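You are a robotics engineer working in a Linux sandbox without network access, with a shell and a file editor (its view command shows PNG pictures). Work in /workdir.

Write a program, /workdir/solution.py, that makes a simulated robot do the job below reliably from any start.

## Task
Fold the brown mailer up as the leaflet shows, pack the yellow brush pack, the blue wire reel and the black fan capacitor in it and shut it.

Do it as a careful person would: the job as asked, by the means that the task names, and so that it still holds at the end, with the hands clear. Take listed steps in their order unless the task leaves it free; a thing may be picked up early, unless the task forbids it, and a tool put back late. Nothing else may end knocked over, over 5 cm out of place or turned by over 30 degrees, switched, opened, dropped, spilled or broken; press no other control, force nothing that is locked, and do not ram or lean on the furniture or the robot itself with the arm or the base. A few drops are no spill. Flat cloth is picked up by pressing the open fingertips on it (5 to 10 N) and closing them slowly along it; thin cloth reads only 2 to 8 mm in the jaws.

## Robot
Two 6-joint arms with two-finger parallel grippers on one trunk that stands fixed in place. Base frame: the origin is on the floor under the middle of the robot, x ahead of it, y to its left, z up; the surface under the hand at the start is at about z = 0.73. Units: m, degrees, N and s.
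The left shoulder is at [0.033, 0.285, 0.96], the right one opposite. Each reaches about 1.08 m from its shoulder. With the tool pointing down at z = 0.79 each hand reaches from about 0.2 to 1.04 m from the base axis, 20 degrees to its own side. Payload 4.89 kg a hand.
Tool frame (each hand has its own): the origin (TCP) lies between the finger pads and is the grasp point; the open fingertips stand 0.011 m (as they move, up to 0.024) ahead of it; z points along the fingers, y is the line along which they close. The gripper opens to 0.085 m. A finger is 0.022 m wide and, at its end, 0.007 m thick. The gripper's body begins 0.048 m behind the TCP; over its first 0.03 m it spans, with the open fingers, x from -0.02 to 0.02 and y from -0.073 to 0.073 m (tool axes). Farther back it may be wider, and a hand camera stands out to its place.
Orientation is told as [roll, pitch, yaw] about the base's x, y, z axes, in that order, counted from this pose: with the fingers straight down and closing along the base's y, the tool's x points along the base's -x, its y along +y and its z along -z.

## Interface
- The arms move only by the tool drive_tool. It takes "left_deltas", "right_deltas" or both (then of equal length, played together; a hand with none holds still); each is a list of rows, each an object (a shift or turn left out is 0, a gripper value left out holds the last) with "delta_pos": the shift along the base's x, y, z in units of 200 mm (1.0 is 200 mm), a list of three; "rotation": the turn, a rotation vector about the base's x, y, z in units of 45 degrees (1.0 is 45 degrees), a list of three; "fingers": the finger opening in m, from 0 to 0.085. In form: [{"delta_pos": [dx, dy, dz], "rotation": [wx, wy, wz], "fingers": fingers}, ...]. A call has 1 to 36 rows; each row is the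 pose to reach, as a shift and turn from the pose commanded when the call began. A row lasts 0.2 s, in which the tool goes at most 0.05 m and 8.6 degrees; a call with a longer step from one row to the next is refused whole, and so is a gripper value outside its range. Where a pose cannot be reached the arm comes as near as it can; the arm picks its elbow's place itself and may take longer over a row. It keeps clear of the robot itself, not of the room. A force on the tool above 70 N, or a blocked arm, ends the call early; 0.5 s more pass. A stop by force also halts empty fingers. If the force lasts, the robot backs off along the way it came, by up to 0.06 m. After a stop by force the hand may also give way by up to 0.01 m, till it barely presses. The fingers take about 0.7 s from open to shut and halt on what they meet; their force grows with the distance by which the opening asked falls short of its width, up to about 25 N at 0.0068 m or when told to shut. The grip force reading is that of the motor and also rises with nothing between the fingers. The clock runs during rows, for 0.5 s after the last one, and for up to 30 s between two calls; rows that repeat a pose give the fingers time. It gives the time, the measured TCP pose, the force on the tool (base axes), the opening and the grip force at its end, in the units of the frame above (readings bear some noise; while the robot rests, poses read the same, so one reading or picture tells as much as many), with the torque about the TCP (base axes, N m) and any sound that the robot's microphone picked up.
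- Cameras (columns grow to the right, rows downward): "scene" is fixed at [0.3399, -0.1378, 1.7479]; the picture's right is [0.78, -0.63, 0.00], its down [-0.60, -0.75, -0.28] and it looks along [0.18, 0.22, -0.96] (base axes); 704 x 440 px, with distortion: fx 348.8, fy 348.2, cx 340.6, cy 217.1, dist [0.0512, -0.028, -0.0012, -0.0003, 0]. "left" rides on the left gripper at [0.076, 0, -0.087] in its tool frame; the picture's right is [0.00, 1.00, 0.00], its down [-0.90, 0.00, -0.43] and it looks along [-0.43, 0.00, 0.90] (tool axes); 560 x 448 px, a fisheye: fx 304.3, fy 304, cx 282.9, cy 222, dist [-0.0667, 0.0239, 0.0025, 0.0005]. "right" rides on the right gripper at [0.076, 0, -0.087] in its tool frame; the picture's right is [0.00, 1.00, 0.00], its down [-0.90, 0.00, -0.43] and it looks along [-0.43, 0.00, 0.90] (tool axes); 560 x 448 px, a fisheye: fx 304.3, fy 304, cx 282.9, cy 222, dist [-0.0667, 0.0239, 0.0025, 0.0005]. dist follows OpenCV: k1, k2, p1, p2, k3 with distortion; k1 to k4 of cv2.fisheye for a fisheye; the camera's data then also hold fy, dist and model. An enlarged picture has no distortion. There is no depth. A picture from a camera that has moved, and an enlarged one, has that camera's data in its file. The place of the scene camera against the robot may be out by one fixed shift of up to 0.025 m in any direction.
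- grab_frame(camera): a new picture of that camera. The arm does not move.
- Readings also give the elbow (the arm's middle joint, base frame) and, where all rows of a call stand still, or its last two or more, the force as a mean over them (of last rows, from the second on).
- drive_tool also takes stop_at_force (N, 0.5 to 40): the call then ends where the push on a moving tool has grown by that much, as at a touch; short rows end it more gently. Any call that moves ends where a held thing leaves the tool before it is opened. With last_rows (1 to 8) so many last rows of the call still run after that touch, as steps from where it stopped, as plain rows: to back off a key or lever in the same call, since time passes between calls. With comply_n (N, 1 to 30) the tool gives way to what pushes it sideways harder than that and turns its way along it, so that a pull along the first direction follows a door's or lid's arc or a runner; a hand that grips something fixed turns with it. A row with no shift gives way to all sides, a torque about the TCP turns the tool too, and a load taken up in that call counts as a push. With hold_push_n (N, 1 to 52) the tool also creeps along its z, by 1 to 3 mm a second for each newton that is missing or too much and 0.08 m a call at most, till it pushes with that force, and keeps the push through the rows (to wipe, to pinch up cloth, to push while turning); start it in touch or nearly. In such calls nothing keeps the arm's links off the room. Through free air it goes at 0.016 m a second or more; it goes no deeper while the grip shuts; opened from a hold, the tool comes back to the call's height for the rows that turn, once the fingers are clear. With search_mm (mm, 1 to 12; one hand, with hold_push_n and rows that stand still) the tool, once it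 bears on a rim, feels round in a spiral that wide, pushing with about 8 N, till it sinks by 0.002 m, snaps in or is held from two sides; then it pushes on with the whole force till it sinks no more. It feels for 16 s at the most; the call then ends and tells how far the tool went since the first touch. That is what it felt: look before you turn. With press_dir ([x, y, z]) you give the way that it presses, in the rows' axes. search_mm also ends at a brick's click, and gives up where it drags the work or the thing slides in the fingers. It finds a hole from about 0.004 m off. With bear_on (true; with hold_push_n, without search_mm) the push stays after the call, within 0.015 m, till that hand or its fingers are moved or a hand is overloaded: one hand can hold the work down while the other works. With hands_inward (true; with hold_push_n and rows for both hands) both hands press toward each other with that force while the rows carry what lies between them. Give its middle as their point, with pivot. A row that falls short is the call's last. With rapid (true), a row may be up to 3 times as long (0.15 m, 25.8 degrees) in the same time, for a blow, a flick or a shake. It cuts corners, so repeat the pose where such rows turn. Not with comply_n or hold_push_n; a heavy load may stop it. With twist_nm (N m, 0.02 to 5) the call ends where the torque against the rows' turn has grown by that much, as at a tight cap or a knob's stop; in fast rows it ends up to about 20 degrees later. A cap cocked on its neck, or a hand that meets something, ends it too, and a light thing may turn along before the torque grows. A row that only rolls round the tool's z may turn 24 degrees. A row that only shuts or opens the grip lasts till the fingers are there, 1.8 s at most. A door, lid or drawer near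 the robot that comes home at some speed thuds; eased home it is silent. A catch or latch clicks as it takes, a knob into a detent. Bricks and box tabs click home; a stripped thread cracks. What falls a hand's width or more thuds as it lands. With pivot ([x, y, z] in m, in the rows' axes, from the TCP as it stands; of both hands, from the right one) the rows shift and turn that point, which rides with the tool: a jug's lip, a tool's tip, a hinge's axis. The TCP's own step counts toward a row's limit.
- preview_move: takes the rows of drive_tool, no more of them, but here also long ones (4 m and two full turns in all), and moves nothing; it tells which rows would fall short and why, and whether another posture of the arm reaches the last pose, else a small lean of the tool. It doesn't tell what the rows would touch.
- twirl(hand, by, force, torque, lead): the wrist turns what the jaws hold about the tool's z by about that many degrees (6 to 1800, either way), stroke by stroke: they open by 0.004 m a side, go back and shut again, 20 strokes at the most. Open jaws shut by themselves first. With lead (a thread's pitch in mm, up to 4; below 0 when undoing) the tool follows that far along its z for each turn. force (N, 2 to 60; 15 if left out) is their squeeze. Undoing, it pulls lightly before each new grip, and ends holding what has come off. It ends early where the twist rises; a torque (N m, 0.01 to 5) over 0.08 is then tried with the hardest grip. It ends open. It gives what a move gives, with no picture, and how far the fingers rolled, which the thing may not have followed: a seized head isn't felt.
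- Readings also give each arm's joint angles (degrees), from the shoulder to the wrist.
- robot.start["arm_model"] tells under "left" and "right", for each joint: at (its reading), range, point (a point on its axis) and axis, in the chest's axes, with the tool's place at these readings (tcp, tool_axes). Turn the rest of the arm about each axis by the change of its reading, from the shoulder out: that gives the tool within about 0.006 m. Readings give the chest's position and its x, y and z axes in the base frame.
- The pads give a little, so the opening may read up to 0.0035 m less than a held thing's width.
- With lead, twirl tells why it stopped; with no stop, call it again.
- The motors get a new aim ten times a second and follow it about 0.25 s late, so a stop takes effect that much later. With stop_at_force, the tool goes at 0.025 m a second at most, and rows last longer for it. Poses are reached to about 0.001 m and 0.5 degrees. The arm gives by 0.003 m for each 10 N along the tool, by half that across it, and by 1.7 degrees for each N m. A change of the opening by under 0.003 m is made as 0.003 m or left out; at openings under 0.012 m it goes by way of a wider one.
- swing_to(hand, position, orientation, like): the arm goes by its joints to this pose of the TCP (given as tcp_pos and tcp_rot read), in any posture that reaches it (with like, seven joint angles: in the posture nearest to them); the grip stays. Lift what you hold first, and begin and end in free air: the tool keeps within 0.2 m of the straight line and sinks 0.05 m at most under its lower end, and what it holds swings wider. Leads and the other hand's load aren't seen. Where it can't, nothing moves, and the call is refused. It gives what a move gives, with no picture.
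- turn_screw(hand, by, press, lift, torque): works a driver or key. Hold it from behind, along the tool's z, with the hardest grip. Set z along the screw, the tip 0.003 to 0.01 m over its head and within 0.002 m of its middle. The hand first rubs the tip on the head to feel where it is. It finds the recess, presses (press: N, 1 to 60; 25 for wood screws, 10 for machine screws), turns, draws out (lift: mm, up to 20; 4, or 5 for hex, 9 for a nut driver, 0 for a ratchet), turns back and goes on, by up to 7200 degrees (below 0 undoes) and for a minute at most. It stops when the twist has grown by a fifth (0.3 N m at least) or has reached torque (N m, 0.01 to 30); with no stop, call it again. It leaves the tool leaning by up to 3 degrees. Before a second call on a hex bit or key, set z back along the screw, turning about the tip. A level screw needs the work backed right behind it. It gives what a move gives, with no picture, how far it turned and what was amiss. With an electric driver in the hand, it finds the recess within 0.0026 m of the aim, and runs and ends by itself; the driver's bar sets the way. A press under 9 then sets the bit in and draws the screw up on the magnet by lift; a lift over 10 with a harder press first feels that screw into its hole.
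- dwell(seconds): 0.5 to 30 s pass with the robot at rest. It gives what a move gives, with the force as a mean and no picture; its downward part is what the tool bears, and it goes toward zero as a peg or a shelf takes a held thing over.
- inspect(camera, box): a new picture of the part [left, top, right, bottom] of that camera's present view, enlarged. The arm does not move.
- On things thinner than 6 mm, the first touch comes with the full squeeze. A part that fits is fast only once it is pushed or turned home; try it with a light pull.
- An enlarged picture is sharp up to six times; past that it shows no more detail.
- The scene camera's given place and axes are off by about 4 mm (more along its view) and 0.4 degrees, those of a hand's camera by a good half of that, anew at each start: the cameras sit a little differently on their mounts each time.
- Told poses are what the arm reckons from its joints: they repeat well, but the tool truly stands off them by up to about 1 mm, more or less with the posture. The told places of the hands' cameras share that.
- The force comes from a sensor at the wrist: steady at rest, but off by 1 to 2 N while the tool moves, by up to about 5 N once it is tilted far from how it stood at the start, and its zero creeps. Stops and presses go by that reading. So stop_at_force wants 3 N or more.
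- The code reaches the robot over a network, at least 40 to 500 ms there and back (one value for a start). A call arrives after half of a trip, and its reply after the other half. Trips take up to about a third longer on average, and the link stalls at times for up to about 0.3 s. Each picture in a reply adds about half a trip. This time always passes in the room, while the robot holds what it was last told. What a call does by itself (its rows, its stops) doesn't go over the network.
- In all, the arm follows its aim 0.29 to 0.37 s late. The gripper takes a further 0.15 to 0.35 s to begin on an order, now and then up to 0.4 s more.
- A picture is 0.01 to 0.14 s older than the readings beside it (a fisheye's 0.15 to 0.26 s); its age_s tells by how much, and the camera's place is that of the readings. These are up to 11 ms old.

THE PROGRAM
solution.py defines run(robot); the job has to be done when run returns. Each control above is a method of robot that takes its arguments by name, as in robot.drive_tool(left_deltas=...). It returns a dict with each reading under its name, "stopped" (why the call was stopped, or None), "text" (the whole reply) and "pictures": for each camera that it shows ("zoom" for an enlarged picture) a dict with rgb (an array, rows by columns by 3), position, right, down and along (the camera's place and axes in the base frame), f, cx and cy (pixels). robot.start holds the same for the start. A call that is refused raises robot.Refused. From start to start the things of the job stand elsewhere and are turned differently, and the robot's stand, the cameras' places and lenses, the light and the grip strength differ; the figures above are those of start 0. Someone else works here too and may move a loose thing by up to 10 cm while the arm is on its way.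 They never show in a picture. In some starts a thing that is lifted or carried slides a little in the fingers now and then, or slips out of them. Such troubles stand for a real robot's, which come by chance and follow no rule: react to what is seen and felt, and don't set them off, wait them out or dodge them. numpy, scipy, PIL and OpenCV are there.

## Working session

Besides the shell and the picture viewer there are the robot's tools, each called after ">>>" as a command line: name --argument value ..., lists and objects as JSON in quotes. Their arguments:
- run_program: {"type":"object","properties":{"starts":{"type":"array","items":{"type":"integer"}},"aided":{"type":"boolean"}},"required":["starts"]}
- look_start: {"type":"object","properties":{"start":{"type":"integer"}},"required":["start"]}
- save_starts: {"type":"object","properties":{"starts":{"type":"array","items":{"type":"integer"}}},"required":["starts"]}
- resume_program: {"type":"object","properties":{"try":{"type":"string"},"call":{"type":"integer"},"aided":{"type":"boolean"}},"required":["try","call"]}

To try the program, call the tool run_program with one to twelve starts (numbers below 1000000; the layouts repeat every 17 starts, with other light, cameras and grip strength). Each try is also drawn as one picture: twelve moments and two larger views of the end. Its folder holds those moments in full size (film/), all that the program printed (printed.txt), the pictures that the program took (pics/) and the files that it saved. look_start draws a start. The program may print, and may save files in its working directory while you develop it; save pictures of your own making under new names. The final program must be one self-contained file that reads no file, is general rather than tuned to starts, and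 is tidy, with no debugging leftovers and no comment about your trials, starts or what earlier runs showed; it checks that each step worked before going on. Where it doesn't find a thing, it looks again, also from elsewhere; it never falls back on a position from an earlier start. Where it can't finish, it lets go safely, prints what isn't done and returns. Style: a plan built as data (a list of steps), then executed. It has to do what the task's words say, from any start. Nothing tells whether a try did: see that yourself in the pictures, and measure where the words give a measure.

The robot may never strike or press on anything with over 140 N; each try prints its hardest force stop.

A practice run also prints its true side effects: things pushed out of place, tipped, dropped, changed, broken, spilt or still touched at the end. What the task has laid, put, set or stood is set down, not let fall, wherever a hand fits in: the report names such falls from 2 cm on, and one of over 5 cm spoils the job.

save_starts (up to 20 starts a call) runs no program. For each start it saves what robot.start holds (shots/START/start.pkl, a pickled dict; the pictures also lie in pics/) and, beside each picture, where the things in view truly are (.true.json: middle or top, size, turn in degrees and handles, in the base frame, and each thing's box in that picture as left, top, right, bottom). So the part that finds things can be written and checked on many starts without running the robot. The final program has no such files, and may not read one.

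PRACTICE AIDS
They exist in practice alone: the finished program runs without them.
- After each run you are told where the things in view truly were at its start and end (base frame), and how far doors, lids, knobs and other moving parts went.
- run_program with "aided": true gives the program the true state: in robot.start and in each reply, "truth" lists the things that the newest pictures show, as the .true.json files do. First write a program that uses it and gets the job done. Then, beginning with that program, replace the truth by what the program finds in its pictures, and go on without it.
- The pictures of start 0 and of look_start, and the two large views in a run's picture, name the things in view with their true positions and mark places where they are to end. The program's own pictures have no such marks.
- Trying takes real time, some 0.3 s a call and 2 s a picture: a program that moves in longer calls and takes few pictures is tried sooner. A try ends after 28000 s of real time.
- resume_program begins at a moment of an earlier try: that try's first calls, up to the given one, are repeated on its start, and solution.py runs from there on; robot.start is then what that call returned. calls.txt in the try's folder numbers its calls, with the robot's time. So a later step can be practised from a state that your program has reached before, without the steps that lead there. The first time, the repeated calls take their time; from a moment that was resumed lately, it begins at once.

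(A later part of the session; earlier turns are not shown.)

>>> run_program --starts '[132,133,135,136,137,138,139,140]' --aided true

```text
start 132: the program ran to its end; ended at 726 s after 327 calls; force stops 0; side effects: none; picture: runs/041_start132/film.png
truly, at the start (base frame, m): brown mailer middle [0.702, 0.02, 0.731], turned -121.0 degrees; yellow brush pack middle [0.625, -0.351, 0.738], turned 98.0 degrees; brown mailer inside top [0.706, 0.018, 0.733], turned -121.0 degrees; blue wire reel middle [0.789, -0.322, 0.738], turned -100.0 degrees; black fan capacitor middle [0.7, 0.34, 0.738], turned -21.0 degrees; brown mailer left front ear middle [0.684, 0.182, 0.731], turned to -0.0 degrees (shut 90.0, open 0.0); brown mailer left wall top middle [0.796, 0.174, 0.731], turned to 0.0 degrees (shut 90.0, open 0.0); brown mailer left inner wall middle [0.816, 0.208, 0.731], turned to 0.0 degrees (shut 90.0, open 0.0); brown mailer left outer wall middle [0.775, 0.14, 0.731], turned to 0.0 degrees (shut 90.0, open 0.0); brown mailer front wall middle [0.616, 0.073, 0.731], turned to 0.0 degrees (shut 90.0, open 0.0); brown mailer right inner wall middle [0.588, -0.167, 0.731], turned to 0.0 degrees (shut 90.0, open 0.0); brown mailer right wall top middle [0.609, -0.133, 0.731], turned to 0.0 degrees (shut 90.0, open 0.0); brown mailer left back ear middle [0.854, 0.079, 0.731], turned to 0.0 degrees (shut 90.0, open 0.0); brown mailer right back ear middle [0.72, -0.141, 0.731], turned to 0.0 degrees (shut 90.0, open 0.0); brown mailer right outer wall middle [0.629, -0.099, 0.731], turned to 0.0 degrees (shut 90.0, open 0.0); brown mailer right lid wing middle [0.811, -0.186, 0.731], turned to 0.0 degrees (shut 90.0, open 0.0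)
truly, at the end (base frame, m): brown mailer right wall top middle [0.608, -0.096, 0.804], turned to 94.8 degrees (shut 90.0, open 0.0); brown mailer left wall top middle [0.611, 0.104, 0.804], turned to 92.0 degrees (shut 90.0, open 0.0); brown mailer lid middle [0.61, 0.004, 0.803], turned to 90.1 degrees (shut 90.0, open 0.0); brown mailer right lid wing middle [0.608, -0.086, 0.776], turned to 95.2 degrees (shut 90.0, open 0.0); brown mailer left lid wing middle [0.611, 0.093, 0.776], turned to 95.0 degrees (shut 90.0, open 0.0); brown mailer right outer wall middle [0.608, -0.1, 0.768], turned to 89.7 degrees (shut 90.0, open 0.0); brown mailer right inner wall middle [0.608, -0.093, 0.768], turned to 84.9 degrees (shut 90.0, open 0.0); brown mailer left outer wall middle [0.611, 0.107, 0.768], turned to 89.6 degrees (shut 90.0, open 0.0); brown mailer left inner wall middle [0.611, 0.1, 0.768], turned to 87.4 degrees (shut 90.0, open 0.0); brown mailer tuck flap middle [0.548, 0.005, 0.769], turned to 89.6 degrees (shut 90.0, open 0.0); brown mailer front wall middle [0.545, 0.005, 0.768], turned to 89.3 degrees (shut 90.0, open 0.0)
truly, parts that move: brown mailer left front ear turns from 90 (shut) to 0 (open) degrees: -0 at the start, -27.5 to 153.5 on the way, 89.6 at the end; brown mailer left wall top turns from 90 (shut) to 0 (open) degrees: 0 at the start, -0.4 to 99.5 on the way, 92 at the end; brown mailer left inner wall turns from 90 (shut) to 0 (open) degrees: 0 at the start, 0 to 109.1 on the way, 87.4 at the end; brown mailer left outer wall turns from 90 (shut) to 0 (open) degrees: 0 at the start, -0.2 to 90.4 on the way, 89.6 at the end; brown mailer front wall turns from 90 (shut) to 0 (open) degrees: 0 at the start, -4.8 to 146.4 on the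 way, 89.3 at the end; brown mailer right inner wall turns from 90 (shut) to 0 (open) degrees: 0 at the start, -0.1 to 109.4 on the way, 84.9 at the end; brown mailer right wall top turns from 90 (shut) to 0 (open) degrees: 0 at the start, 0 to 99.7 on the way, 94.8 at the end; brown mailer left back ear turns from 90 (shut) to 0 (open) degrees: 0 at the start, -3.5 to 155 on the way, 89.6 at the end
Done.

start 133: the program ran to its end; ended at 720 s after 298 calls; force stops 0; side effects: none; picture: runs/041_start133/film.png
truly, at the start (base frame, m): brown mailer middle [0.655, 0.059, 0.731], turned -85.0 degrees; yellow brush pack middle [0.659, -0.249, 0.738], turned 83.0 degrees; brown mailer inside top [0.659, 0.059, 0.733], turned -85.0 degrees; blue wire reel middle [0.796, -0.278, 0.738], turned 99.0 degrees; black fan capacitor middle [0.713, 0.433, 0.738], turned 18.0 degrees; brown mailer left inner wall middle [0.634, 0.277, 0.731], turned to 0.0 degrees (shut 90.0, open 0.0); brown mailer right inner wall middle [0.676, -0.159, 0.731], turned to 0.0 degrees (shut 90.0, open 0.0); brown mailer left wall top middle [0.638, 0.238, 0.731], turned to 0.0 degrees (shut 90.0, open 0.0); brown mailer right wall top middle [0.673, -0.12, 0.731], turned to 0.0 degrees (shut 90.0, open 0.0); brown mailer left outer wall middle [0.642, 0.198, 0.731], turned to 0.0 degrees (shut 90.0, open 0.0); brown mailer left back ear middle [0.742, 0.197, 0.731], turned to 0.0 degrees (shut 90.0, open 0.0); brown mailer right outer wall middle [0.669, -0.081, 0.731], turned to 0.0 degrees (shut 90.0, open 0.0); brown mailer left front ear middle [0.544, 0.178, 0.731], turned to -0.0 degrees (shut 90.0, open 0.0); brown mailer right front ear middle [0.569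, -0.079, 0.731], turned to -0.0 degrees (shut 90.0, open 0.0); brown mailer right back ear middle [0.766, -0.06, 0.731], turned to 0.0 degrees (shut 90.0, open 0.0); brown mailer left lid wing middle [0.843, 0.197, 0.731], turned to 0.0 degrees (shut 90.0, open 0.0)
truly, at the end (base frame, m): brown mailer right wall top middle [0.609, -0.054, 0.804], turned to 91.0 degrees (shut 90.0, open 0.0); brown mailer left wall top middle [0.611, 0.146, 0.804], turned to 93.7 degrees (shut 90.0, open 0.0); brown mailer lid middle [0.61, 0.046, 0.803], turned to 90.2 degrees (shut 90.0, open 0.0); brown mailer right lid wing middle [0.61, -0.044, 0.776], turned to 93.5 degrees (shut 90.0, open 0.0); brown mailer left lid wing middle [0.612, 0.136, 0.776], turned to 94.9 degrees (shut 90.0, open 0.0); brown mailer right outer wall middle [0.609, -0.058, 0.768], turned to 89.6 degrees (shut 90.0, open 0.0); brown mailer right inner wall middle [0.609, -0.05, 0.768], turned to 88.4 degrees (shut 90.0, open 0.0); brown mailer left outer wall middle [0.611, 0.149, 0.768], turned to 89.6 degrees (shut 90.0, open 0.0); brown mailer left inner wall middle [0.611, 0.142, 0.768], turned to 85.7 degrees (shut 90.0, open 0.0); brown mailer tuck flap middle [0.549, 0.047, 0.769], turned to 89.5 degrees (shut 90.0, open 0.0); brown mailer front wall middle [0.546, 0.047, 0.768], turned to 89.3 degrees (shut 90.0, open 0.0)
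truly, parts that move: brown mailer left inner wall turns from 90 (shut) to 0 (open) degrees: 0 at the start, 0 to 109.2 on the way, 85.7 at the end; brown mailer right inner wall turns from 90 (shut) to 0 (open) degrees: 0 at the start, 0 to 108.5 on the way, 88.4 at the end; brown mailer left wall top turns from 90 (shut) to 0 (open) degrees: 0 at the start, -0.4 to 99.5 on the way, 93.7 at the end; brown mailer right wall top turns from 90 (shut) to 0 (open) degrees: 0 at the start, 0 to 99.1 on the way, 91 at the end; brown mailer left outer wall turns from 90 (shut) to 0 (open) degrees: 0 at the start, -0.1 to 90.4 on the way, 89.6 at the end; brown mailer left back ear turns from 90 (shut) to 0 (open) degrees: 0 at the start, -3.4 to 153.5 on the way, 89.6 at the end; brown mailer right outer wall turns from 90 (shut) to 0 (open) degrees: 0 at the start, -0.3 to 90.4 on the way, 89.6 at the end; brown mailer left front ear turns from 90 (shut) to 0 (open) degrees: -0 at the start, -25.1 to 155.1 on the way, 89.6 at the end
Done.

start 135: the program ran to its end; ended at 735 s after 323 calls; force stops 0; side effects: none; picture: runs/041_start135/film.png
truly, at the start (base frame, m): brown mailer middle [0.696, 0.023, 0.731], turned -142.0 degrees; yellow brush pack middle [0.68, -0.337, 0.738], turned -177.0 degrees; brown mailer inside top [0.699, 0.02, 0.733], turned -142.0 degrees; blue wire reel middle [0.799, -0.39, 0.738], turned -87.0 degrees; black fan capacitor middle [0.666, 0.281, 0.738], turned 64.0 degrees; brown mailer front wall middle [0.634, 0.102, 0.731], turned to 0.0 degrees (shut 90.0, open 0.0); brown mailer left front ear middle [0.736, 0.181, 0.731], turned to -0.0 degrees (shut 90.0, open 0.0); brown mailer right lid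 wing middle [0.725, -0.208, 0.731], turned to 0.0 degrees (shut 90.0, open 0.0); brown mailer right front ear middle [0.533, 0.022, 0.731], turned to -0.0 degrees (shut 90.0, open 0.0); brown mailer right back ear middle [0.656, -0.134, 0.731], turned to 0.0 degrees (shut 90.0, open 0.0); brown mailer right inner wall middle [0.524, -0.112, 0.731], turned to 0.0 degrees (shut 90.0, open 0.0); brown mailer right wall top middle [0.554, -0.087, 0.731], turned to 0.0 degrees (shut 90.0, open 0.0); brown mailer left outer wall middle [0.806, 0.11, 0.731], turned to 0.0 degrees (shut 90.0, open 0.0); brown mailer right outer wall middle [0.586, -0.063, 0.731], turned to -0.0 degrees (shut 90.0, open 0.0); brown mailer left wall top middle [0.838, 0.134, 0.731], turned to 0.0 degrees (shut 90.0, open 0.0); brown mailer left inner wall middle [0.869, 0.158, 0.731], turned to 0.0 degrees (shut 90.0, open 0.0)
truly, at the end (base frame, m): brown mailer right wall top middle [0.61, -0.101, 0.804], turned to 93.3 degrees (shut 90.0, open 0.0); brown mailer left wall top middle [0.612, 0.099, 0.804], turned to 92.1 degrees (shut 90.0, open 0.0); brown mailer lid middle [0.611, -0.001, 0.803], turned to 90.4 degrees (shut 90.0, open 0.0); brown mailer right lid wing middle [0.611, -0.091, 0.776], turned to 93.9 degrees (shut 90.0, open 0.0); brown mailer left lid wing middle [0.612, 0.089, 0.776], turned to 94.0 degrees (shut 90.0, open 0.0); brown mailer right outer wall middle [0.61, -0.104, 0.768], turned to 89.6 degrees (shut 90.0, open 0.0); brown mailer right inner wall middle [0.61, -0.097, 0.768], turned to 86.2 degrees (shut 90.0, open 0.0); brown mailer left outer wall middle [0.612, 0.103, 0.768], turned to 89.6 degrees (shut 90.0, open 0.0); brown mailer left inner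 wall middle [0.612, 0.096, 0.768], turned to 87.3 degrees (shut 90.0, open 0.0); brown mailer tuck flap middle [0.55, 0.0, 0.768], turned to 89.3 degrees (shut 90.0, open 0.0); brown mailer front wall middle [0.547, 0.0, 0.768], turned to 89.3 degrees (shut 90.0, open 0.0); brown mailer back wall middle [0.674, -0.001, 0.768], turned to 91.0 degrees (shut 90.0, open 0.0)
truly, parts that move: brown mailer front wall turns from 90 (shut) to 0 (open) degrees: 0 at the start, -5 to 146.5 on the way, 89.3 at the end; brown mailer left front ear turns from 90 (shut) to 0 (open) degrees: -0 at the start, -27.8 to 155.9 on the way, 89.6 at the end; brown mailer right lid wing turns from 90 (shut) to 0 (open) degrees: 0 at the start, 0 to 160.6 on the way, 93.9 at the end; brown mailer right front ear turns from 90 (shut) to 0 (open) degrees: -0 at the start, -27.8 to 155.3 on the way, 89.6 at the end; brown mailer right back ear turns from 90 (shut) to 0 (open) degrees: 0 at the start, -1.1 to 154.6 on the way, 89.6 at the end; brown mailer right inner wall turns from 90 (shut) to 0 (open) degrees: 0 at the start, 0 to 109.2 on the way, 86.2 at the end; brown mailer right wall top turns from 90 (shut) to 0 (open) degrees: 0 at the start, 0 to 99.6 on the way, 93.3 at the end; brown mailer left outer wall turns from 90 (shut) to 0 (open) degrees: 0 at the start, -0.1 to 90.4 on the way, 89.6 at the end
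Done.

start 136: the program ran to its end; ended at 698 s after 320 calls; force stops 0; side effects: none; picture: runs/041_start136/film.png
truly, at the start (base frame, m): brown mailer middle [0.569, 0.061, 0.731], turned -54.0 degrees; yellow brush pack middle [0.527, -0.327, 0.738], turned 49.0 degrees; brown mailer inside top [0.572, 0.064, 0.733], turned -54.0 degrees; blue wire reel middle [0.682, -0.299, 0.738], turned -168.0 degrees; black fan capacitor middle [0.584, 0.329, 0.738], turned 138.0 degrees; brown mailer left outer wall middle [0.486, 0.175, 0.731], turned to 0.0 degrees (shut 90.0, open 0.0); brown mailer left back ear middle [0.573, 0.224, 0.731], turned to 0.0 degrees (shut 90.0, open 0.0); brown mailer left wall top middle [0.463, 0.207, 0.731], turned to 0.0 degrees (shut 90.0, open 0.0); brown mailer left inner wall middle [0.44, 0.239, 0.731], turned to 0.0 degrees (shut 90.0, open 0.0); brown mailer left front ear middle [0.413, 0.108, 0.731], turned to -0.0 degrees (shut 90.0, open 0.0); brown mailer back wall middle [0.65, 0.12, 0.731], turned to -0.0 degrees (shut 90.0, open 0.0); brown mailer left lid wing middle [0.66, 0.275, 0.731], turned to 0.0 degrees (shut 90.0, open 0.0); brown mailer front wall middle [0.487, 0.003, 0.731], turned to 0.0 degrees (shut 90.0, open 0.0); brown mailer lid middle [0.73, 0.178, 0.731], turned to 0.0 degrees (shut 90.0, open 0.0); brown mailer right front ear middle [0.564, -0.101, 0.731], turned to -0.0 degrees (shut 90.0, open 0.0); brown mailer right back ear middle [0.724, 0.015, 0.731], turned to 0.0 degrees (shut 90.0, open 0.0)
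truly, at the end (base frame, m): brown mailer right wall top middle [0.515, -0.095, 0.804], turned to 92.2 degrees (shut 90.0, open 0.0); brown mailer left wall top middle [0.515, 0.105, 0.804], turned to 91.9 degrees (shut 90.0, open 0.0); brown mailer lid middle [0.515, 0.005, 0.803], turned to 90.3 degrees (shut 90.0, open 0.0); brown mailer right lid wing middle [0.515, -0.085, 0.776], turned to 94.4 degrees (shut 90.0, open 0.0); brown mailer left lid wing middle [0.516, 0.095, 0.776], turned to 94.5 degrees (shut 90.0, open 0.0); brown mailer right outer wall middle [0.515, -0.099, 0.768], turned to 89.6 degrees (shut 90.0, open 0.0); brown mailer left outer wall middle [0.515, 0.108, 0.768], turned to 89.6 degrees (shut 90.0, open 0.0); brown mailer right inner wall middle [0.515, -0.092, 0.768], turned to 87.2 degrees (shut 90.0, open 0.0); brown mailer left inner wall middle [0.515, 0.101, 0.768], turned to 87.5 degrees (shut 90.0, open 0.0); brown mailer tuck flap middle [0.453, 0.005, 0.769], turned to 89.4 degrees (shut 90.0, open 0.0); brown mailer front wall middle [0.45, 0.005, 0.768], turned to 89.3 degrees (shut 90.0, open 0.0); brown mailer back wall middle [0.578, 0.005, 0.768], turned to 91.0 degrees (shut 90.0, open 0.0)
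truly, parts that move: brown mailer left outer wall turns from 90 (shut) to 0 (open) degrees: 0 at the start, -0.2 to 90.4 on the way, 89.6 at the end; brown mailer left back ear turns from 90 (shut) to 0 (open) degrees: 0 at the start, -3.8 to 154.2 on the way, 89.6 at the end; brown mailer left wall top turns from 90 (shut) to 0 (open) degrees: 0 at the start, -0.4 to 99.9 on the way, 91.9 at the end; brown mailer left inner wall turns from 90 (shut) to 0 (open) degrees: 0 at the start, 0 to 108.5 on the way, 87.5 at the end; brown mailer left front ear turns from 90 (shut) to 0 (open) degrees: -0 at the start, -27.9 to 154.7 on the way, 89.6 at the end; brown mailer back wall turns from 90 (shut) to 0 (open) degrees: -0 at the start, -1.1 to 91 on the way, 91 at the end; brown mailer left lid wing turns from 90 (shut) to 0 (open) degrees: 0 at the start, 0 to 161.7 on the way, 94.5 at the end; brown mailer front wall turns from 90 (shut) to 0 (open) degrees: 0 at the start, -5 to 146.9 on the way, 89.3 at the end
pack the yellow brush pack: a move did not reach its end (stopped in row 14 (right hand): the held thing left the tool; the commanded pose is now the measured one)
pack the yellow brush pack: the yellow brush pack is not in the box
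Done.

start 137: the program ran to its end; ended at 736 s after 309 calls; force stops 0; side effects: none; picture: runs/041_start137/film.png
truly, at the start (base frame, m): brown mailer middle [0.683, 0.057, 0.731], turned -81.0 degrees; yellow brush pack middle [0.644, -0.346, 0.738], turned 118.0 degrees; brown mailer inside top [0.687, 0.057, 0.733], turned -81.0 degrees; blue wire reel middle [0.819, -0.273, 0.738], turned 70.0 degrees; black fan capacitor middle [0.748, 0.377, 0.738], turned 116.0 degrees; brown mailer left inner wall middle [0.649, 0.273, 0.731], turned to 0.0 degrees (shut 90.0, open 0.0); brown mailer left wall top middle [0.655, 0.234, 0.731], turned to 0.0 degrees (shut 90.0, open 0.0); brown mailer left back ear middle [0.761, 0.199, 0.731], turned to 0.0 degrees (shut 90.0, open 0.0); brown mailer left outer wall middle [0.662, 0.195, 0.731], turned to 0.0 degrees (shut 90.0, open 0.0); brown mailer left lid wing middle [0.862, 0.205, 0.731], turned to 0.0 degrees (shut 90.0, open 0.0); brown mailer left front ear middle [0.565, 0.169, 0.731], turned to -0.0 degrees (shut 90.0, open 0.0); brown mailer right inner wall middle [0.717, -0.16, 0.731], turned to 0.0 degrees (shut 90.0, open 0.0); brown mailer right wall top middle [0.711, -0.121, 0.731], turned to 0.0 degrees (shut 90.0, open 0.0); brown mailer back wall middle [0.783, 0.072, 0.731], turned to -0.0 degrees (shut 90.0, open 0.0); brown mailer right outer wall middle [0.705, -0.082, 0.731], turned to 0.0 degrees (shut 90.0, open 0.0); brown mailer right front ear middle [0.605, -0.086, 0.731], turned to -0.0 degrees (shut 90.0, open 0.0)
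truly, at the end (base frame, m): brown mailer middle [0.625, 0.002, 0.731], turned -90.0 degrees; brown mailer right wall top middle [0.624, -0.098, 0.804], turned to 92.6 degrees (shut 90.0, open 0.0); brown mailer left wall top middle [0.625, 0.102, 0.804], turned to 92.1 degrees (shut 90.0, open 0.0); brown mailer lid middle [0.625, 0.002, 0.803], turned to 90.1 degrees (shut 90.0, open 0.0); brown mailer right lid wing middle [0.625, -0.088, 0.776], turned to 94.3 degrees (shut 90.0, open 0.0); brown mailer left lid wing middle [0.626, 0.092, 0.776], turned to 93.7 degrees (shut 90.0, open 0.0); brown mailer right outer wall middle [0.624, -0.102, 0.768], turned to 89.6 degrees (shut 90.0, open 0.0); brown mailer right inner wall middle [0.624, -0.095, 0.768], turned to 86.8 degrees (shut 90.0, open 0.0); brown mailer left outer wall middle [0.625, 0.105, 0.768], turned to 89.6 degrees (shut 90.0, open 0.0); brown mailer left inner wall middle [0.625, 0.098, 0.768], turned to 87.4 degrees (shut 90.0, open 0.0); brown mailer tuck flap middle [0.563, 0.002, 0.769], turned to 89.6 degrees (shut 90.0, open 0.0); brown mailer front wall middle [0.56, 0.002, 0.768], turned to 89.3 degrees (shut 90.0, open 0.0)
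truly, parts that move: brown mailer left inner wall turns from 90 (shut) to 0 (open) degrees: 0 at the start, 0 to 108.9 on the way, 87.4 at the end; brown mailer left wall top turns from 90 (shut) to 0 (open) degrees: 0 at the start, -0.4 to 99.3 on the way, 92.1 at the end; brown mailer left back ear turns from 90 (shut) to 0 (open) degrees: 0 at the start, -3.7 to 153.6 on the way, 89.6 at the end; brown mailer left outer wall turns from 90 (shut) to 0 (open) degrees: 0 at the start, -0.1 to 90.4 on the way, 89.6 at the end; brown mailer left lid wing turns from 90 (shut) to 0 (open) degrees: 0 at the start, 0 to 159.6 on the way, 93.7 at the end; brown mailer left front ear turns from 90 (shut) to 0 (open) degrees: -0 at the start, -24.5 to 154.2 on the way, 89.6 at the end; brown mailer right inner wall turns from 90 (shut) to 0 (open) degrees: 0 at the start, 0 to 108.9 on the way, 86.8 at the end; brown mailer right wall top turns from 90 (shut) to 0 (open) degrees: 0 at the start, 0 to 99 on the way, 92.6 at the end
Done.

start 138: the program ran to its end; ended at 681 s after 294 calls; force stops 0; side effects: none; picture: runs/041_start138/film.png
truly, at the start (base frame, m): brown mailer middle [0.474, 0.119, 0.731], turned -70.0 degrees; yellow brush pack middle [0.496, -0.244, 0.738], turned -27.0 degrees; brown mailer inside top [0.478, 0.12, 0.733], turned -70.0 degrees; blue wire reel middle [0.579, -0.189, 0.738], turned -89.0 degrees; black fan capacitor middle [0.567, 0.447, 0.738], turned -126.0 degrees; brown mailer left back ear middle [0.523, 0.274, 0.731], turned to 0.0 degrees (shut 90.0, open 0.0); brown mailer left wall top middle [0.412, 0.288, 0.731], turned to 0.0 degrees (shut 90.0, open 0.0); brown mailer left inner wall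 middle [0.399, 0.325, 0.731], turned to 0.0 degrees (shut 90.0, open 0.0); brown mailer left outer wall middle [0.426, 0.25, 0.731], turned to 0.0 degrees (shut 90.0, open 0.0); brown mailer left lid wing middle [0.621, 0.3, 0.731], turned to 0.0 degrees (shut 90.0, open 0.0); brown mailer back wall middle [0.569, 0.154, 0.731], turned to -0.0 degrees (shut 90.0, open 0.0); brown mailer left front ear middle [0.337, 0.206, 0.731], turned to -0.0 degrees (shut 90.0, open 0.0); brown mailer lid middle [0.661, 0.188, 0.731], turned to -0.0 degrees (shut 90.0, open 0.0); brown mailer right inner wall middle [0.55, -0.087, 0.731], turned to 0.0 degrees (shut 90.0, open 0.0); brown mailer right wall top middle [0.536, -0.05, 0.731], turned to 0.0 degrees (shut 90.0, open 0.0); brown mailer right back ear middle [0.612, 0.032, 0.731], turned to 0.0 degrees (shut 90.0, open 0.0)
truly, at the end (base frame, m): brown mailer right wall top middle [0.499, -0.033, 0.804], turned to 91.4 degrees (shut 90.0, open 0.0); brown mailer left wall top middle [0.502, 0.167, 0.804], turned to 91.7 degrees (shut 90.0, open 0.0); brown mailer lid middle [0.501, 0.067, 0.803], turned to 90.1 degrees (shut 90.0, open 0.0); brown mailer right lid wing middle [0.499, -0.022, 0.776], turned to 95.3 degrees (shut 90.0, open 0.0); brown mailer left lid wing middle [0.502, 0.157, 0.776], turned to 93.5 degrees (shut 90.0, open 0.0); brown mailer right outer wall middle [0.499, -0.036, 0.768], turned to 89.6 degrees (shut 90.0, open 0.0); brown mailer right inner wall middle [0.499, -0.029, 0.768], turned to 88.0 degrees (shut 90.0, open 0.0); brown mailer left outer wall middle [0.502, 0.171, 0.768], turned to 89.6 degrees (shut 90.0, open 0.0); brown mailer left inner wall middle [0.502, 0.163, 0.768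], turned to 87.7 degrees (shut 90.0, open 0.0); brown mailer tuck flap middle [0.439, 0.068, 0.769], turned to 89.6 degrees (shut 90.0, open 0.0); brown mailer front wall middle [0.436, 0.068, 0.768], turned to 89.3 degrees (shut 90.0, open 0.0)
truly, parts that move: brown mailer left back ear turns from 90 (shut) to 0 (open) degrees: 0 at the start, -3.8 to 152.6 on the way, 89.6 at the end; brown mailer left wall top turns from 90 (shut) to 0 (open) degrees: 0 at the start, -0.4 to 99.6 on the way, 91.7 at the end; brown mailer left inner wall turns from 90 (shut) to 0 (open) degrees: 0 at the start, -0.1 to 106.9 on the way, 87.7 at the end; brown mailer left outer wall turns from 90 (shut) to 0 (open) degrees: 0 at the start, -0.1 to 90.4 on the way, 89.6 at the end; brown mailer left lid wing turns from 90 (shut) to 0 (open) degrees: 0 at the start, 0 to 159.5 on the way, 93.5 at the end; brown mailer back wall turns from 90 (shut) to 0 (open) degrees: -0 at the start, -1 to 91 on the way, 91 at the end; brown mailer left front ear turns from 90 (shut) to 0 (open) degrees: -0 at the start, -27.1 to 154.8 on the way, 89.6 at the end; brown mailer lid turns from 90 (shut) to 0 (open) degrees: -0 at the start, -7.3 to 90.1 on the way, 90.1 at the end
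Done.

start 139: the program ran to its end; ended at 800 s after 308 calls; force stops 0; side effects: none; picture: runs/041_start139/film.png
truly, at the start (base frame, m): brown mailer middle [0.552, 0.105, 0.731], turned -116.0 degrees; yellow brush pack middle [0.548, -0.265, 0.738], turned -127.0 degrees; brown mailer inside top [0.556, 0.104, 0.733], turned -116.0 degrees; blue wire reel middle [0.692, -0.303, 0.738], turned 126.0 degrees; black fan capacitor middle [0.615, 0.382, 0.738], turned -179.0 degrees; brown mailer left inner wall middle [0.647, 0.303, 0.731], turned to 0.0 degrees (shut 90.0, open 0.0); brown mailer left wall top middle [0.63, 0.268, 0.731], turned to 0.0 degrees (shut 90.0, open 0.0); brown mailer left front ear middle [0.519, 0.265, 0.731], turned to -0.0 degrees (shut 90.0, open 0.0); brown mailer left outer wall middle [0.613, 0.232, 0.731], turned to 0.0 degrees (shut 90.0, open 0.0); brown mailer right lid wing middle [0.681, -0.089, 0.731], turned to 0.0 degrees (shut 90.0, open 0.0); brown mailer left back ear middle [0.698, 0.179, 0.731], turned to 0.0 degrees (shut 90.0, open 0.0); brown mailer right back ear middle [0.586, -0.054, 0.731], turned to 0.0 degrees (shut 90.0, open 0.0); brown mailer front wall middle [0.462, 0.149, 0.731], turned to 0.0 degrees (shut 90.0, open 0.0); brown mailer right inner wall middle [0.457, -0.092, 0.731], turned to 0.0 degrees (shut 90.0, open 0.0); brown mailer right wall top middle [0.474, -0.057, 0.731], turned to 0.0 degrees (shut 90.0, open 0.0); brown mailer back wall middle [0.643, 0.062, 0.731], turned to -0.0 degrees (shut 90.0, open 0.0)
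truly, at the end (base frame, m): brown mailer right wall top middle [0.519, -0.053, 0.804], turned to 90.8 degrees (shut 90.0, open 0.0); brown mailer left wall top middle [0.521, 0.148, 0.804], turned to 90.7 degrees (shut 90.0, open 0.0); brown mailer lid middle [0.52, 0.048, 0.803], turned to 90.6 degrees (shut 90.0, open 0.0); brown mailer right lid wing middle [0.52, -0.042, 0.775], turned to 95.4 degrees (shut 90.0, open 0.0); brown mailer left lid wing middle [0.521, 0.137, 0.775], turned to 95.7 degrees (shut 90.0, open 0.0); brown mailer right outer wall middle [0.519, -0.056, 0.768], turned to 89.6 degrees (shut 90.0, open 0.0); brown mailer left outer wall middle [0.521, 0.151, 0.768], turned to 89.6 degrees (shut 90.0, open 0.0); brown mailer right inner wall middle [0.519, -0.049, 0.768], turned to 88.7 degrees (shut 90.0, open 0.0); brown mailer left inner wall middle [0.521, 0.144, 0.768], turned to 88.7 degrees (shut 90.0, open 0.0); brown mailer front wall middle [0.456, 0.048, 0.768], turned to 89.3 degrees (shut 90.0, open 0.0); brown mailer tuck flap middle [0.459, 0.048, 0.768], turned to 89.0 degrees (shut 90.0, open 0.0); brown mailer back wall middle [0.583, 0.047, 0.768], turned to 91.0 degrees (shut 90.0, open 0.0)
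truly, parts that move: brown mailer left inner wall turns from 90 (shut) to 0 (open) degrees: 0 at the start, 0 to 109.7 on the way, 88.7 at the end; brown mailer left wall top turns from 90 (shut) to 0 (open) degrees: 0 at the start, -0.4 to 99.5 on the way, 90.7 at the end; brown mailer left front ear turns from 90 (shut) to 0 (open) degrees: -0 at the start, -27.9 to 153 on the way, 89.6 at the end; brown mailer left outer wall turns from 90 (shut) to 0 (open) degrees: 0 at the start, -0.2 to 90.4 on the way, 89.6 at the end; brown mailer right lid wing turns from 90 (shut) to 0 (open) degrees: 0 at the start, 0 to 162.5 on the way, 95.4 at the end; brown mailer left back ear turns from 90 (shut) to 0 (open) degrees: 0 at the start, -3.8 to 154.4 on the way, 89.6 at the end; brown mailer right back ear turns from 90 (shut) to 0 (open) degrees: 0 at the start, -1.1 to 155.3 on the way, 89.6 at the end; brown mailer front wall turns from 90 (shut) to 0 (open) degrees: 0 at the start, -4.9 to 146.8 on the way, 89.3 at the end
Done.

start 140: the program ran to its end; ended at 691 s after 301 calls; force stops 0; side effects: none; picture: runs/041_start140/film.png
truly, at the start (base frame, m): brown mailer middle [0.53, 0.081, 0.731], turned -90.0 degrees; yellow brush pack middle [0.509, -0.268, 0.738], turned -179.0 degrees; brown mailer inside top [0.534, 0.081, 0.733], turned -90.0 degrees; blue wire reel middle [0.604, -0.215, 0.738], turned -136.0 degrees; black fan capacitor middle [0.59, 0.395, 0.738], turned 106.0 degrees; brown mailer right inner wall middle [0.531, -0.138, 0.731], turned to 0.0 degrees (shut 90.0, open 0.0); brown mailer right back ear middle [0.63, -0.047, 0.731], turned to 0.0 degrees (shut 90.0, open 0.0); brown mailer right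 wall top middle [0.531, -0.099, 0.731], turned to 0.0 degrees (shut 90.0, open 0.0); brown mailer right lid wing middle [0.73, -0.037, 0.731], turned to 0.0 degrees (shut 90.0, open 0.0); brown mailer right outer wall middle [0.531, -0.059, 0.731], turned to 0.0 degrees (shut 90.0, open 0.0); brown mailer left back ear middle [0.628, 0.211, 0.731], turned to 0.0 degrees (shut 90.0, open 0.0); brown mailer left inner wall middle [0.529, 0.3, 0.731], turned to 0.0 degrees (shut 90.0, open 0.0); brown mailer left lid wing middle [0.729, 0.202, 0.731], turned to 0.0 degrees (shut 90.0, open 0.0); brown mailer left wall top middle [0.529, 0.261, 0.731], turned to 0.0 degrees (shut 90.0, open 0.0); brown mailer left outer wall middle [0.529, 0.221, 0.731], turned to 0.0 degrees (shut 90.0, open 0.0); brown mailer right front ear middle [0.431, -0.048, 0.731], turned to -0.0 degrees (shut 90.0, open 0.0)
truly, at the end (base frame, m): brown mailer right wall top middle [0.499, -0.057, 0.804], turned to 94.7 degrees (shut 90.0, open 0.0); brown mailer left wall top middle [0.5, 0.143, 0.804], turned to 93.4 degrees (shut 90.0, open 0.0); brown mailer lid middle [0.5, 0.043, 0.803], turned to 90.5 degrees (shut 90.0, open 0.0); brown mailer right lid wing middle [0.5, -0.047, 0.775], turned to 93.9 degrees (shut 90.0, open 0.0); brown mailer left lid wing middle [0.501, 0.133, 0.775], turned to 95.2 degrees (shut 90.0, open 0.0); brown mailer right outer wall middle [0.499, -0.06, 0.768], turned to 89.7 degrees (shut 90.0, open 0.0); brown mailer right inner wall middle [0.499, -0.053, 0.768], turned to 84.7 degrees (shut 90.0, open 0.0); brown mailer left outer wall middle [0.5, 0.147, 0.768], turned to 89.6 degrees (shut 90.0, open 0.0); brown mailer left inner wall middle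 [0.5, 0.139, 0.768], turned to 86.0 degrees (shut 90.0, open 0.0); brown mailer front wall middle [0.435, 0.043, 0.768], turned to 89.3 degrees (shut 90.0, open 0.0); brown mailer tuck flap middle [0.438, 0.043, 0.768], turned to 89.2 degrees (shut 90.0, open 0.0); brown mailer back wall middle [0.563, 0.043, 0.768], turned to 91.0 degrees (shut 90.0, open 0.0)
truly, parts that move: brown mailer right inner wall turns from 90 (shut) to 0 (open) degrees: 0 at the start, 0 to 109.4 on the way, 84.7 at the end; brown mailer right back ear turns from 90 (shut) to 0 (open) degrees: 0 at the start, -1 to 153.5 on the way, 89.6 at the end; brown mailer right wall top turns from 90 (shut) to 0 (open) degrees: 0 at the start, 0 to 99.2 on the way, 94.7 at the end; brown mailer right lid wing turns from 90 (shut) to 0 (open) degrees: 0 at the start, 0 to 160.3 on the way, 93.9 at the end; brown mailer right outer wall turns from 90 (shut) to 0 (open) degrees: 0 at the start, -0.6 to 90.4 on the way, 89.7 at the end; brown mailer left back ear turns from 90 (shut) to 0 (open) degrees: 0 at the start, -4 to 154 on the way, 89.6 at the end; brown mailer left inner wall turns from 90 (shut) to 0 (open) degrees: 0 at the start, 0 to 109 on the way, 86 at the end; brown mailer left lid wing turns from 90 (shut) to 0 (open) degrees: 0 at the start, 0 to 162.4 on the way, 95.2 at the end
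Done.
```

```bash
cd /workdir; grep -h "SHUT THE LID" -A1 runs/041*/log.txt | cut -c1-200 | grep -v '^--'; grep -A22 "SLIDE THE BOX" runs/041_start136/log.txt | cut -c1-200; python3 see/s1.py 041 | tail -14; grep -h "^ *~ [01]\.[0-9]* [0-9]" runs/041*/log.txt | awk '{print $2, $3}' | sort | head -8 | tr '\n' ';'
```

```text
725 #327 SHUT THE LID:  | 609 4 -91  pack [59.  7. 12.] 180 t0; reel [-54. -19.  12.] -13 t0; capacitor [-4. 25. 12.] 1 t0
      ~ 0.91 0 x+1.4 y+2.0 lid+9.5 lw+5.1
719 #298 SHUT THE LID:  | 610 46 -91  pack [62.  8. 12.] 179 t0; reel [-53. -21.  12.] 197 t0; capacitor [-2. 17. 12.] 182 t0
      ~ 0.81 0 lid+8.7 lw+4.1 rw+4.7
734 #323 SHUT THE LID:  | 611 -1 -91  pack [59. 10. 12.] 0 t0; reel [-53. -15.  12.] 9 t0; capacitor [-4. 20. 12.] 181 t0
      ~ 0.90 0 y+1.7 lid+8.9 rw+4.1
698 #320 SHUT THE LID: li=88 | 515 5 -90  pack [59.  8. 12.] 179 t0; reel [-52. -17.  12.] -74 t0; capacitor [-2. 19. 12.] 180 t0
      ~ 0.90 0 lid+9.6 lw+4.2 rw+4.0
735 #309 SHUT THE LID:  | 625 2 -90 L[1 2 -1] pack [61.  6. 12.] 179 t0; reel [-52. -19.  12.] 166 t0; capacitor [-2. 20. 12.] 180 t0
      ~ 0.82 0 lid+9.9 rw+4.7
681 #294 SHUT THE LID: li=88 | 500 67 -91 L[-3 1 0] pack [60.  8. 12.] -1 t0; reel [-53. -12.  12.] 4 t0; capacitor [-3. 25. 12.] 0 t0
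      ~ 0.89 0 lid+8.2
799 #308 SHUT THE LID:  | 520 48 -90  pack [61.  8. 12.] -1 t0; reel [-52. -16.  12.] 223 t0; capacitor [-3. 24. 12.] 0 t0
      ~ 0.90 0 lid+8.9
690 #301 SHUT THE LID:  | 500 43 -90  pack [61.  1. 12.] -1 t0; reel [-51. -17.  12.] -44 t0; capacitor [-2. 16. 12.] 180 t0
      ~ 0.85 0 lid+9.9 lw+5.0
447 #206 SLIDE THE BOX BACK FROM THE TABLE'S EDGE: lt=92 | 515 5 -90  
      ~ 0.85 0 tuck-5.1 lw-4.0 rw-3.9
      ~yellow err [-1.7  5.5] 1 0.52@525,-321
      ~yellow err [-1.4  0.9] -0 0.81@526,-326
459 #211 gripped tip[331.4  11.6   4.3] w40.0:  | 515 5 -90  
pack the yellow brush pack: a move did not reach its end (stopped in row 14 (right hand): the held thing left the tool; the commanded pose is now the measured one)
462 #212 TROUBLE:  | 515 5 -90  
    ! heard: thud / stopped in row 14 (right hand): the held thing left the tool
470 #218 PACK THE YELLOW BRUSH PACK:  | 515 5 -90  pack [291.  -6.   9.] 180 t0; reel [304. 167.   9.] -78 t0; capacitor [-324.   69.    9.] 228 t0
      ~ 0.84 0 tuck-5.1 lw-4.0 rw-3.9
      ~yellow err [0.3 5.5] 0 0.58@509,-280
pack the yellow brush pack: the yellow brush pack is not in the box
470 #218 TROUBLE:  | 515 5 -90  
      ~yellow err [0.3 5.5] 0 0.58@509,-280
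      ~yellow err [-0.7  0.1] 0 0.82@508,-286
481 #223 gripped tip[289.8  -4.9   4.9] w40.0:  | 515 5 -90  
489 #225 set down tip[25.4  9.3  8.2] w40.0:  | 515 5 -90 R[0 0 6] 
505 #234 PACK THE YELLOW BRUSH PACK:  | 515 5 -90  pack [59.  8. 12.] 179 t0; reel [304. 167.   9.] -78 t0; capacitor [-324.   69.    9.] 228 t0
      ~ 0.79 0 y-1.5 tuck-5.1 lw-4.0 rw-3.9
      ~yellow err [5.2 5. ] 1 0.78@528,-49
      ~blue err [-2.1 -0.7] 0 0.89@680,-300
      ~blue err [-0.2 -0.1] 0 0.92@682,-299
516 #239 gripped tip[303.1 166.9   4.4] w50.4:  | 515 5 -90  
ROLL DOWN THE LEFT    li    n=8 min 89.7 med 90.2 max 90.6 sd 0.3
ROLL DOWN THE LEFT    lid   n=8 min -4.1 med 0.1 max 1.8 sd 1.8
PACK THE BLACK        lid   n=8 min -1.1 med -0.3 max 0.6 sd 0.7
FOLD THE RIGHT        rw    n=8 min 97.1 med 98.1 max 100.7 sd 1.0
FOLD THE RIGHT        lid   n=8 min -2.4 med -0.9 max -0.1 sd 0.7
FOLD THE LEFT         lw    n=8 min 95.1 med 97.9 max 100.0 sd 1.4
FOLD THE LEFT         rw    n=8 min 96.5 med 97.6 max 99.1 sd 0.8
FOLD THE LEFT         lid   n=8 min -2.1 med -1.3 max -0.5 sd 0.6
FOLD THE TUCK         tuck  n=8 min 44.2 med 47.1 max 53.0 sd 3.7
FOLD THE TUCK         lid   n=8 min -4.1 med -1.8 max -1.2 sd 0.9
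SHUT                  lid   n=8 min 98.3 med 99.6 max 100.4 sd 0.6
SHUT                  tuck  n=8 min 90.0 med 90.0 max 90.0 sd 0.0
SHUT                  lw    n=8 min 95.4 med 98.3 max 100.2 sd 1.6
SHUT                  rw    n=8 min 97.3 med 98.2 max 99.0 sd 0.5
0.56 2;0.69 0;0.70 0;0.71 0;0.71 0;0.71 0;0.72 0;0.73 0;
```

View /workdir/runs/041_start136/film.png

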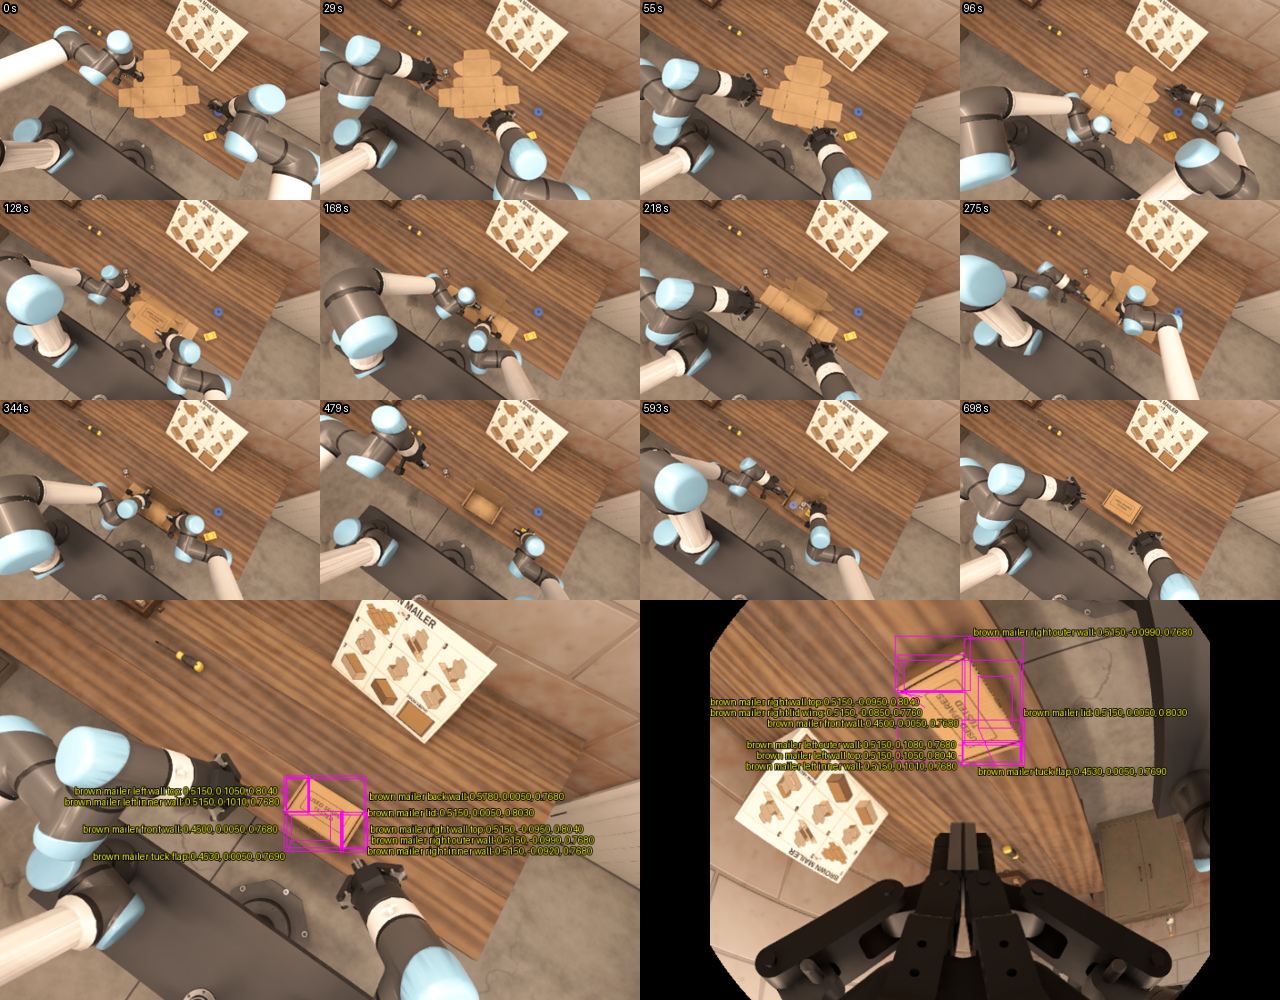

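```bash
cd /workdir; grep -B4 -A3 "~ 0.56 2" runs/041*/log.txt | cut -c1-200; grep -h "^ *~ [01]\.[0-9]* [12]" runs/03[79]*/log.txt runs/04[01]*/log.txt | cut -c1-120; grep -c "palm" runs/04[01]*/log.txt | tr '\n' ' '
```

```text
runs/041_start133/log.txt-      ~ 0.75 0 
runs/041_start133/log.txt-154 #71 front wall over: F=144 B=77 lfe=-21 rfe=-21 | 579 51 -89 L[0 0 31] R[1 -7 11] 
runs/041_start133/log.txt-164 #72 held: F=146 lfe=-25 rfe=-25 | 579 51 -89 L[-1 1 31] R[0 -5 9] 
runs/041_start133/log.txt-172 #77 RAISE THE FRONT WALL: F=86 lfe=-11 rfe=-11 | 577 51 -89  
runs/041_start133/log.txt:      ~ 0.56 2 lfe+7.2 lw-5.6 rfe+11.2 rw-4.9
runs/041_start133/log.txt-193 #83 back ear over: F=82 B=74 rbe=152 | 577 51 -89 L[0 0 27] 
runs/041_start133/log.txt-210 #86 front ear over: F=84 rfe=156 rbe=90 | 577 51 -89 L[0 1 27] 
runs/041_start133/log.txt-223 #91 TURN IN THE RIGHT EARS: rfe=91 | 577 51 -89  
      ~ 0.99 1 
      ~ 0.83 1 y+1.5
      ~ 0.84 1 
      ~ 0.85 1 y+2.2
      ~ 0.99 1 y+2.0
      ~ 0.98 1 
      ~ 0.77 1 x+2.2 y+1.7 lw-4.0 lo-4.2 li+4.7
      ~ 0.80 1 x+2.5
      ~ 0.01 2 x+114.5 y+385.4 yaw-125.6
      ~ 0.71 1 x-1.5 y-1.6 tuck-4.9 rw-4.4
      ~ 0.65 2 x-1.5 y-1.9 tuck-5.6 rw-5.4
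      ~ 0.68 1 lfe+17.1 rfe+13.1
      ~ 0.64 2 y-2.1 lfe+4.1 rw-4.8
      ~ 0.68 2 y-2.5 lid+35.4
      ~ 0.63 2 y-2.4 lid+35.3
      ~ 0.56 2 lfe+7.2 lw-5.6 rfe+11.2 rw-4.9
runs/040_start120/log.txt:1 runs/040_start123/log.txt:1 runs/040_start126/log.txt:4 runs/040_start127/log.txt:1 runs/040_start128/log.txt:1 runs/040_start129/log.txt:1 runs/040_start130/log.txt:2 runs/040_start131/log.txt:2 runs/041_start132/log.txt:2 runs/041_start133/log.txt:0 runs/041_start135/log.txt:2 runs/041_start136/log.txt:2 runs/041_start137/log.txt:1 runs/041_start138/log.txt:2 runs/041_start139/log.txt:1 runs/041_start140/log.txt:1 
```

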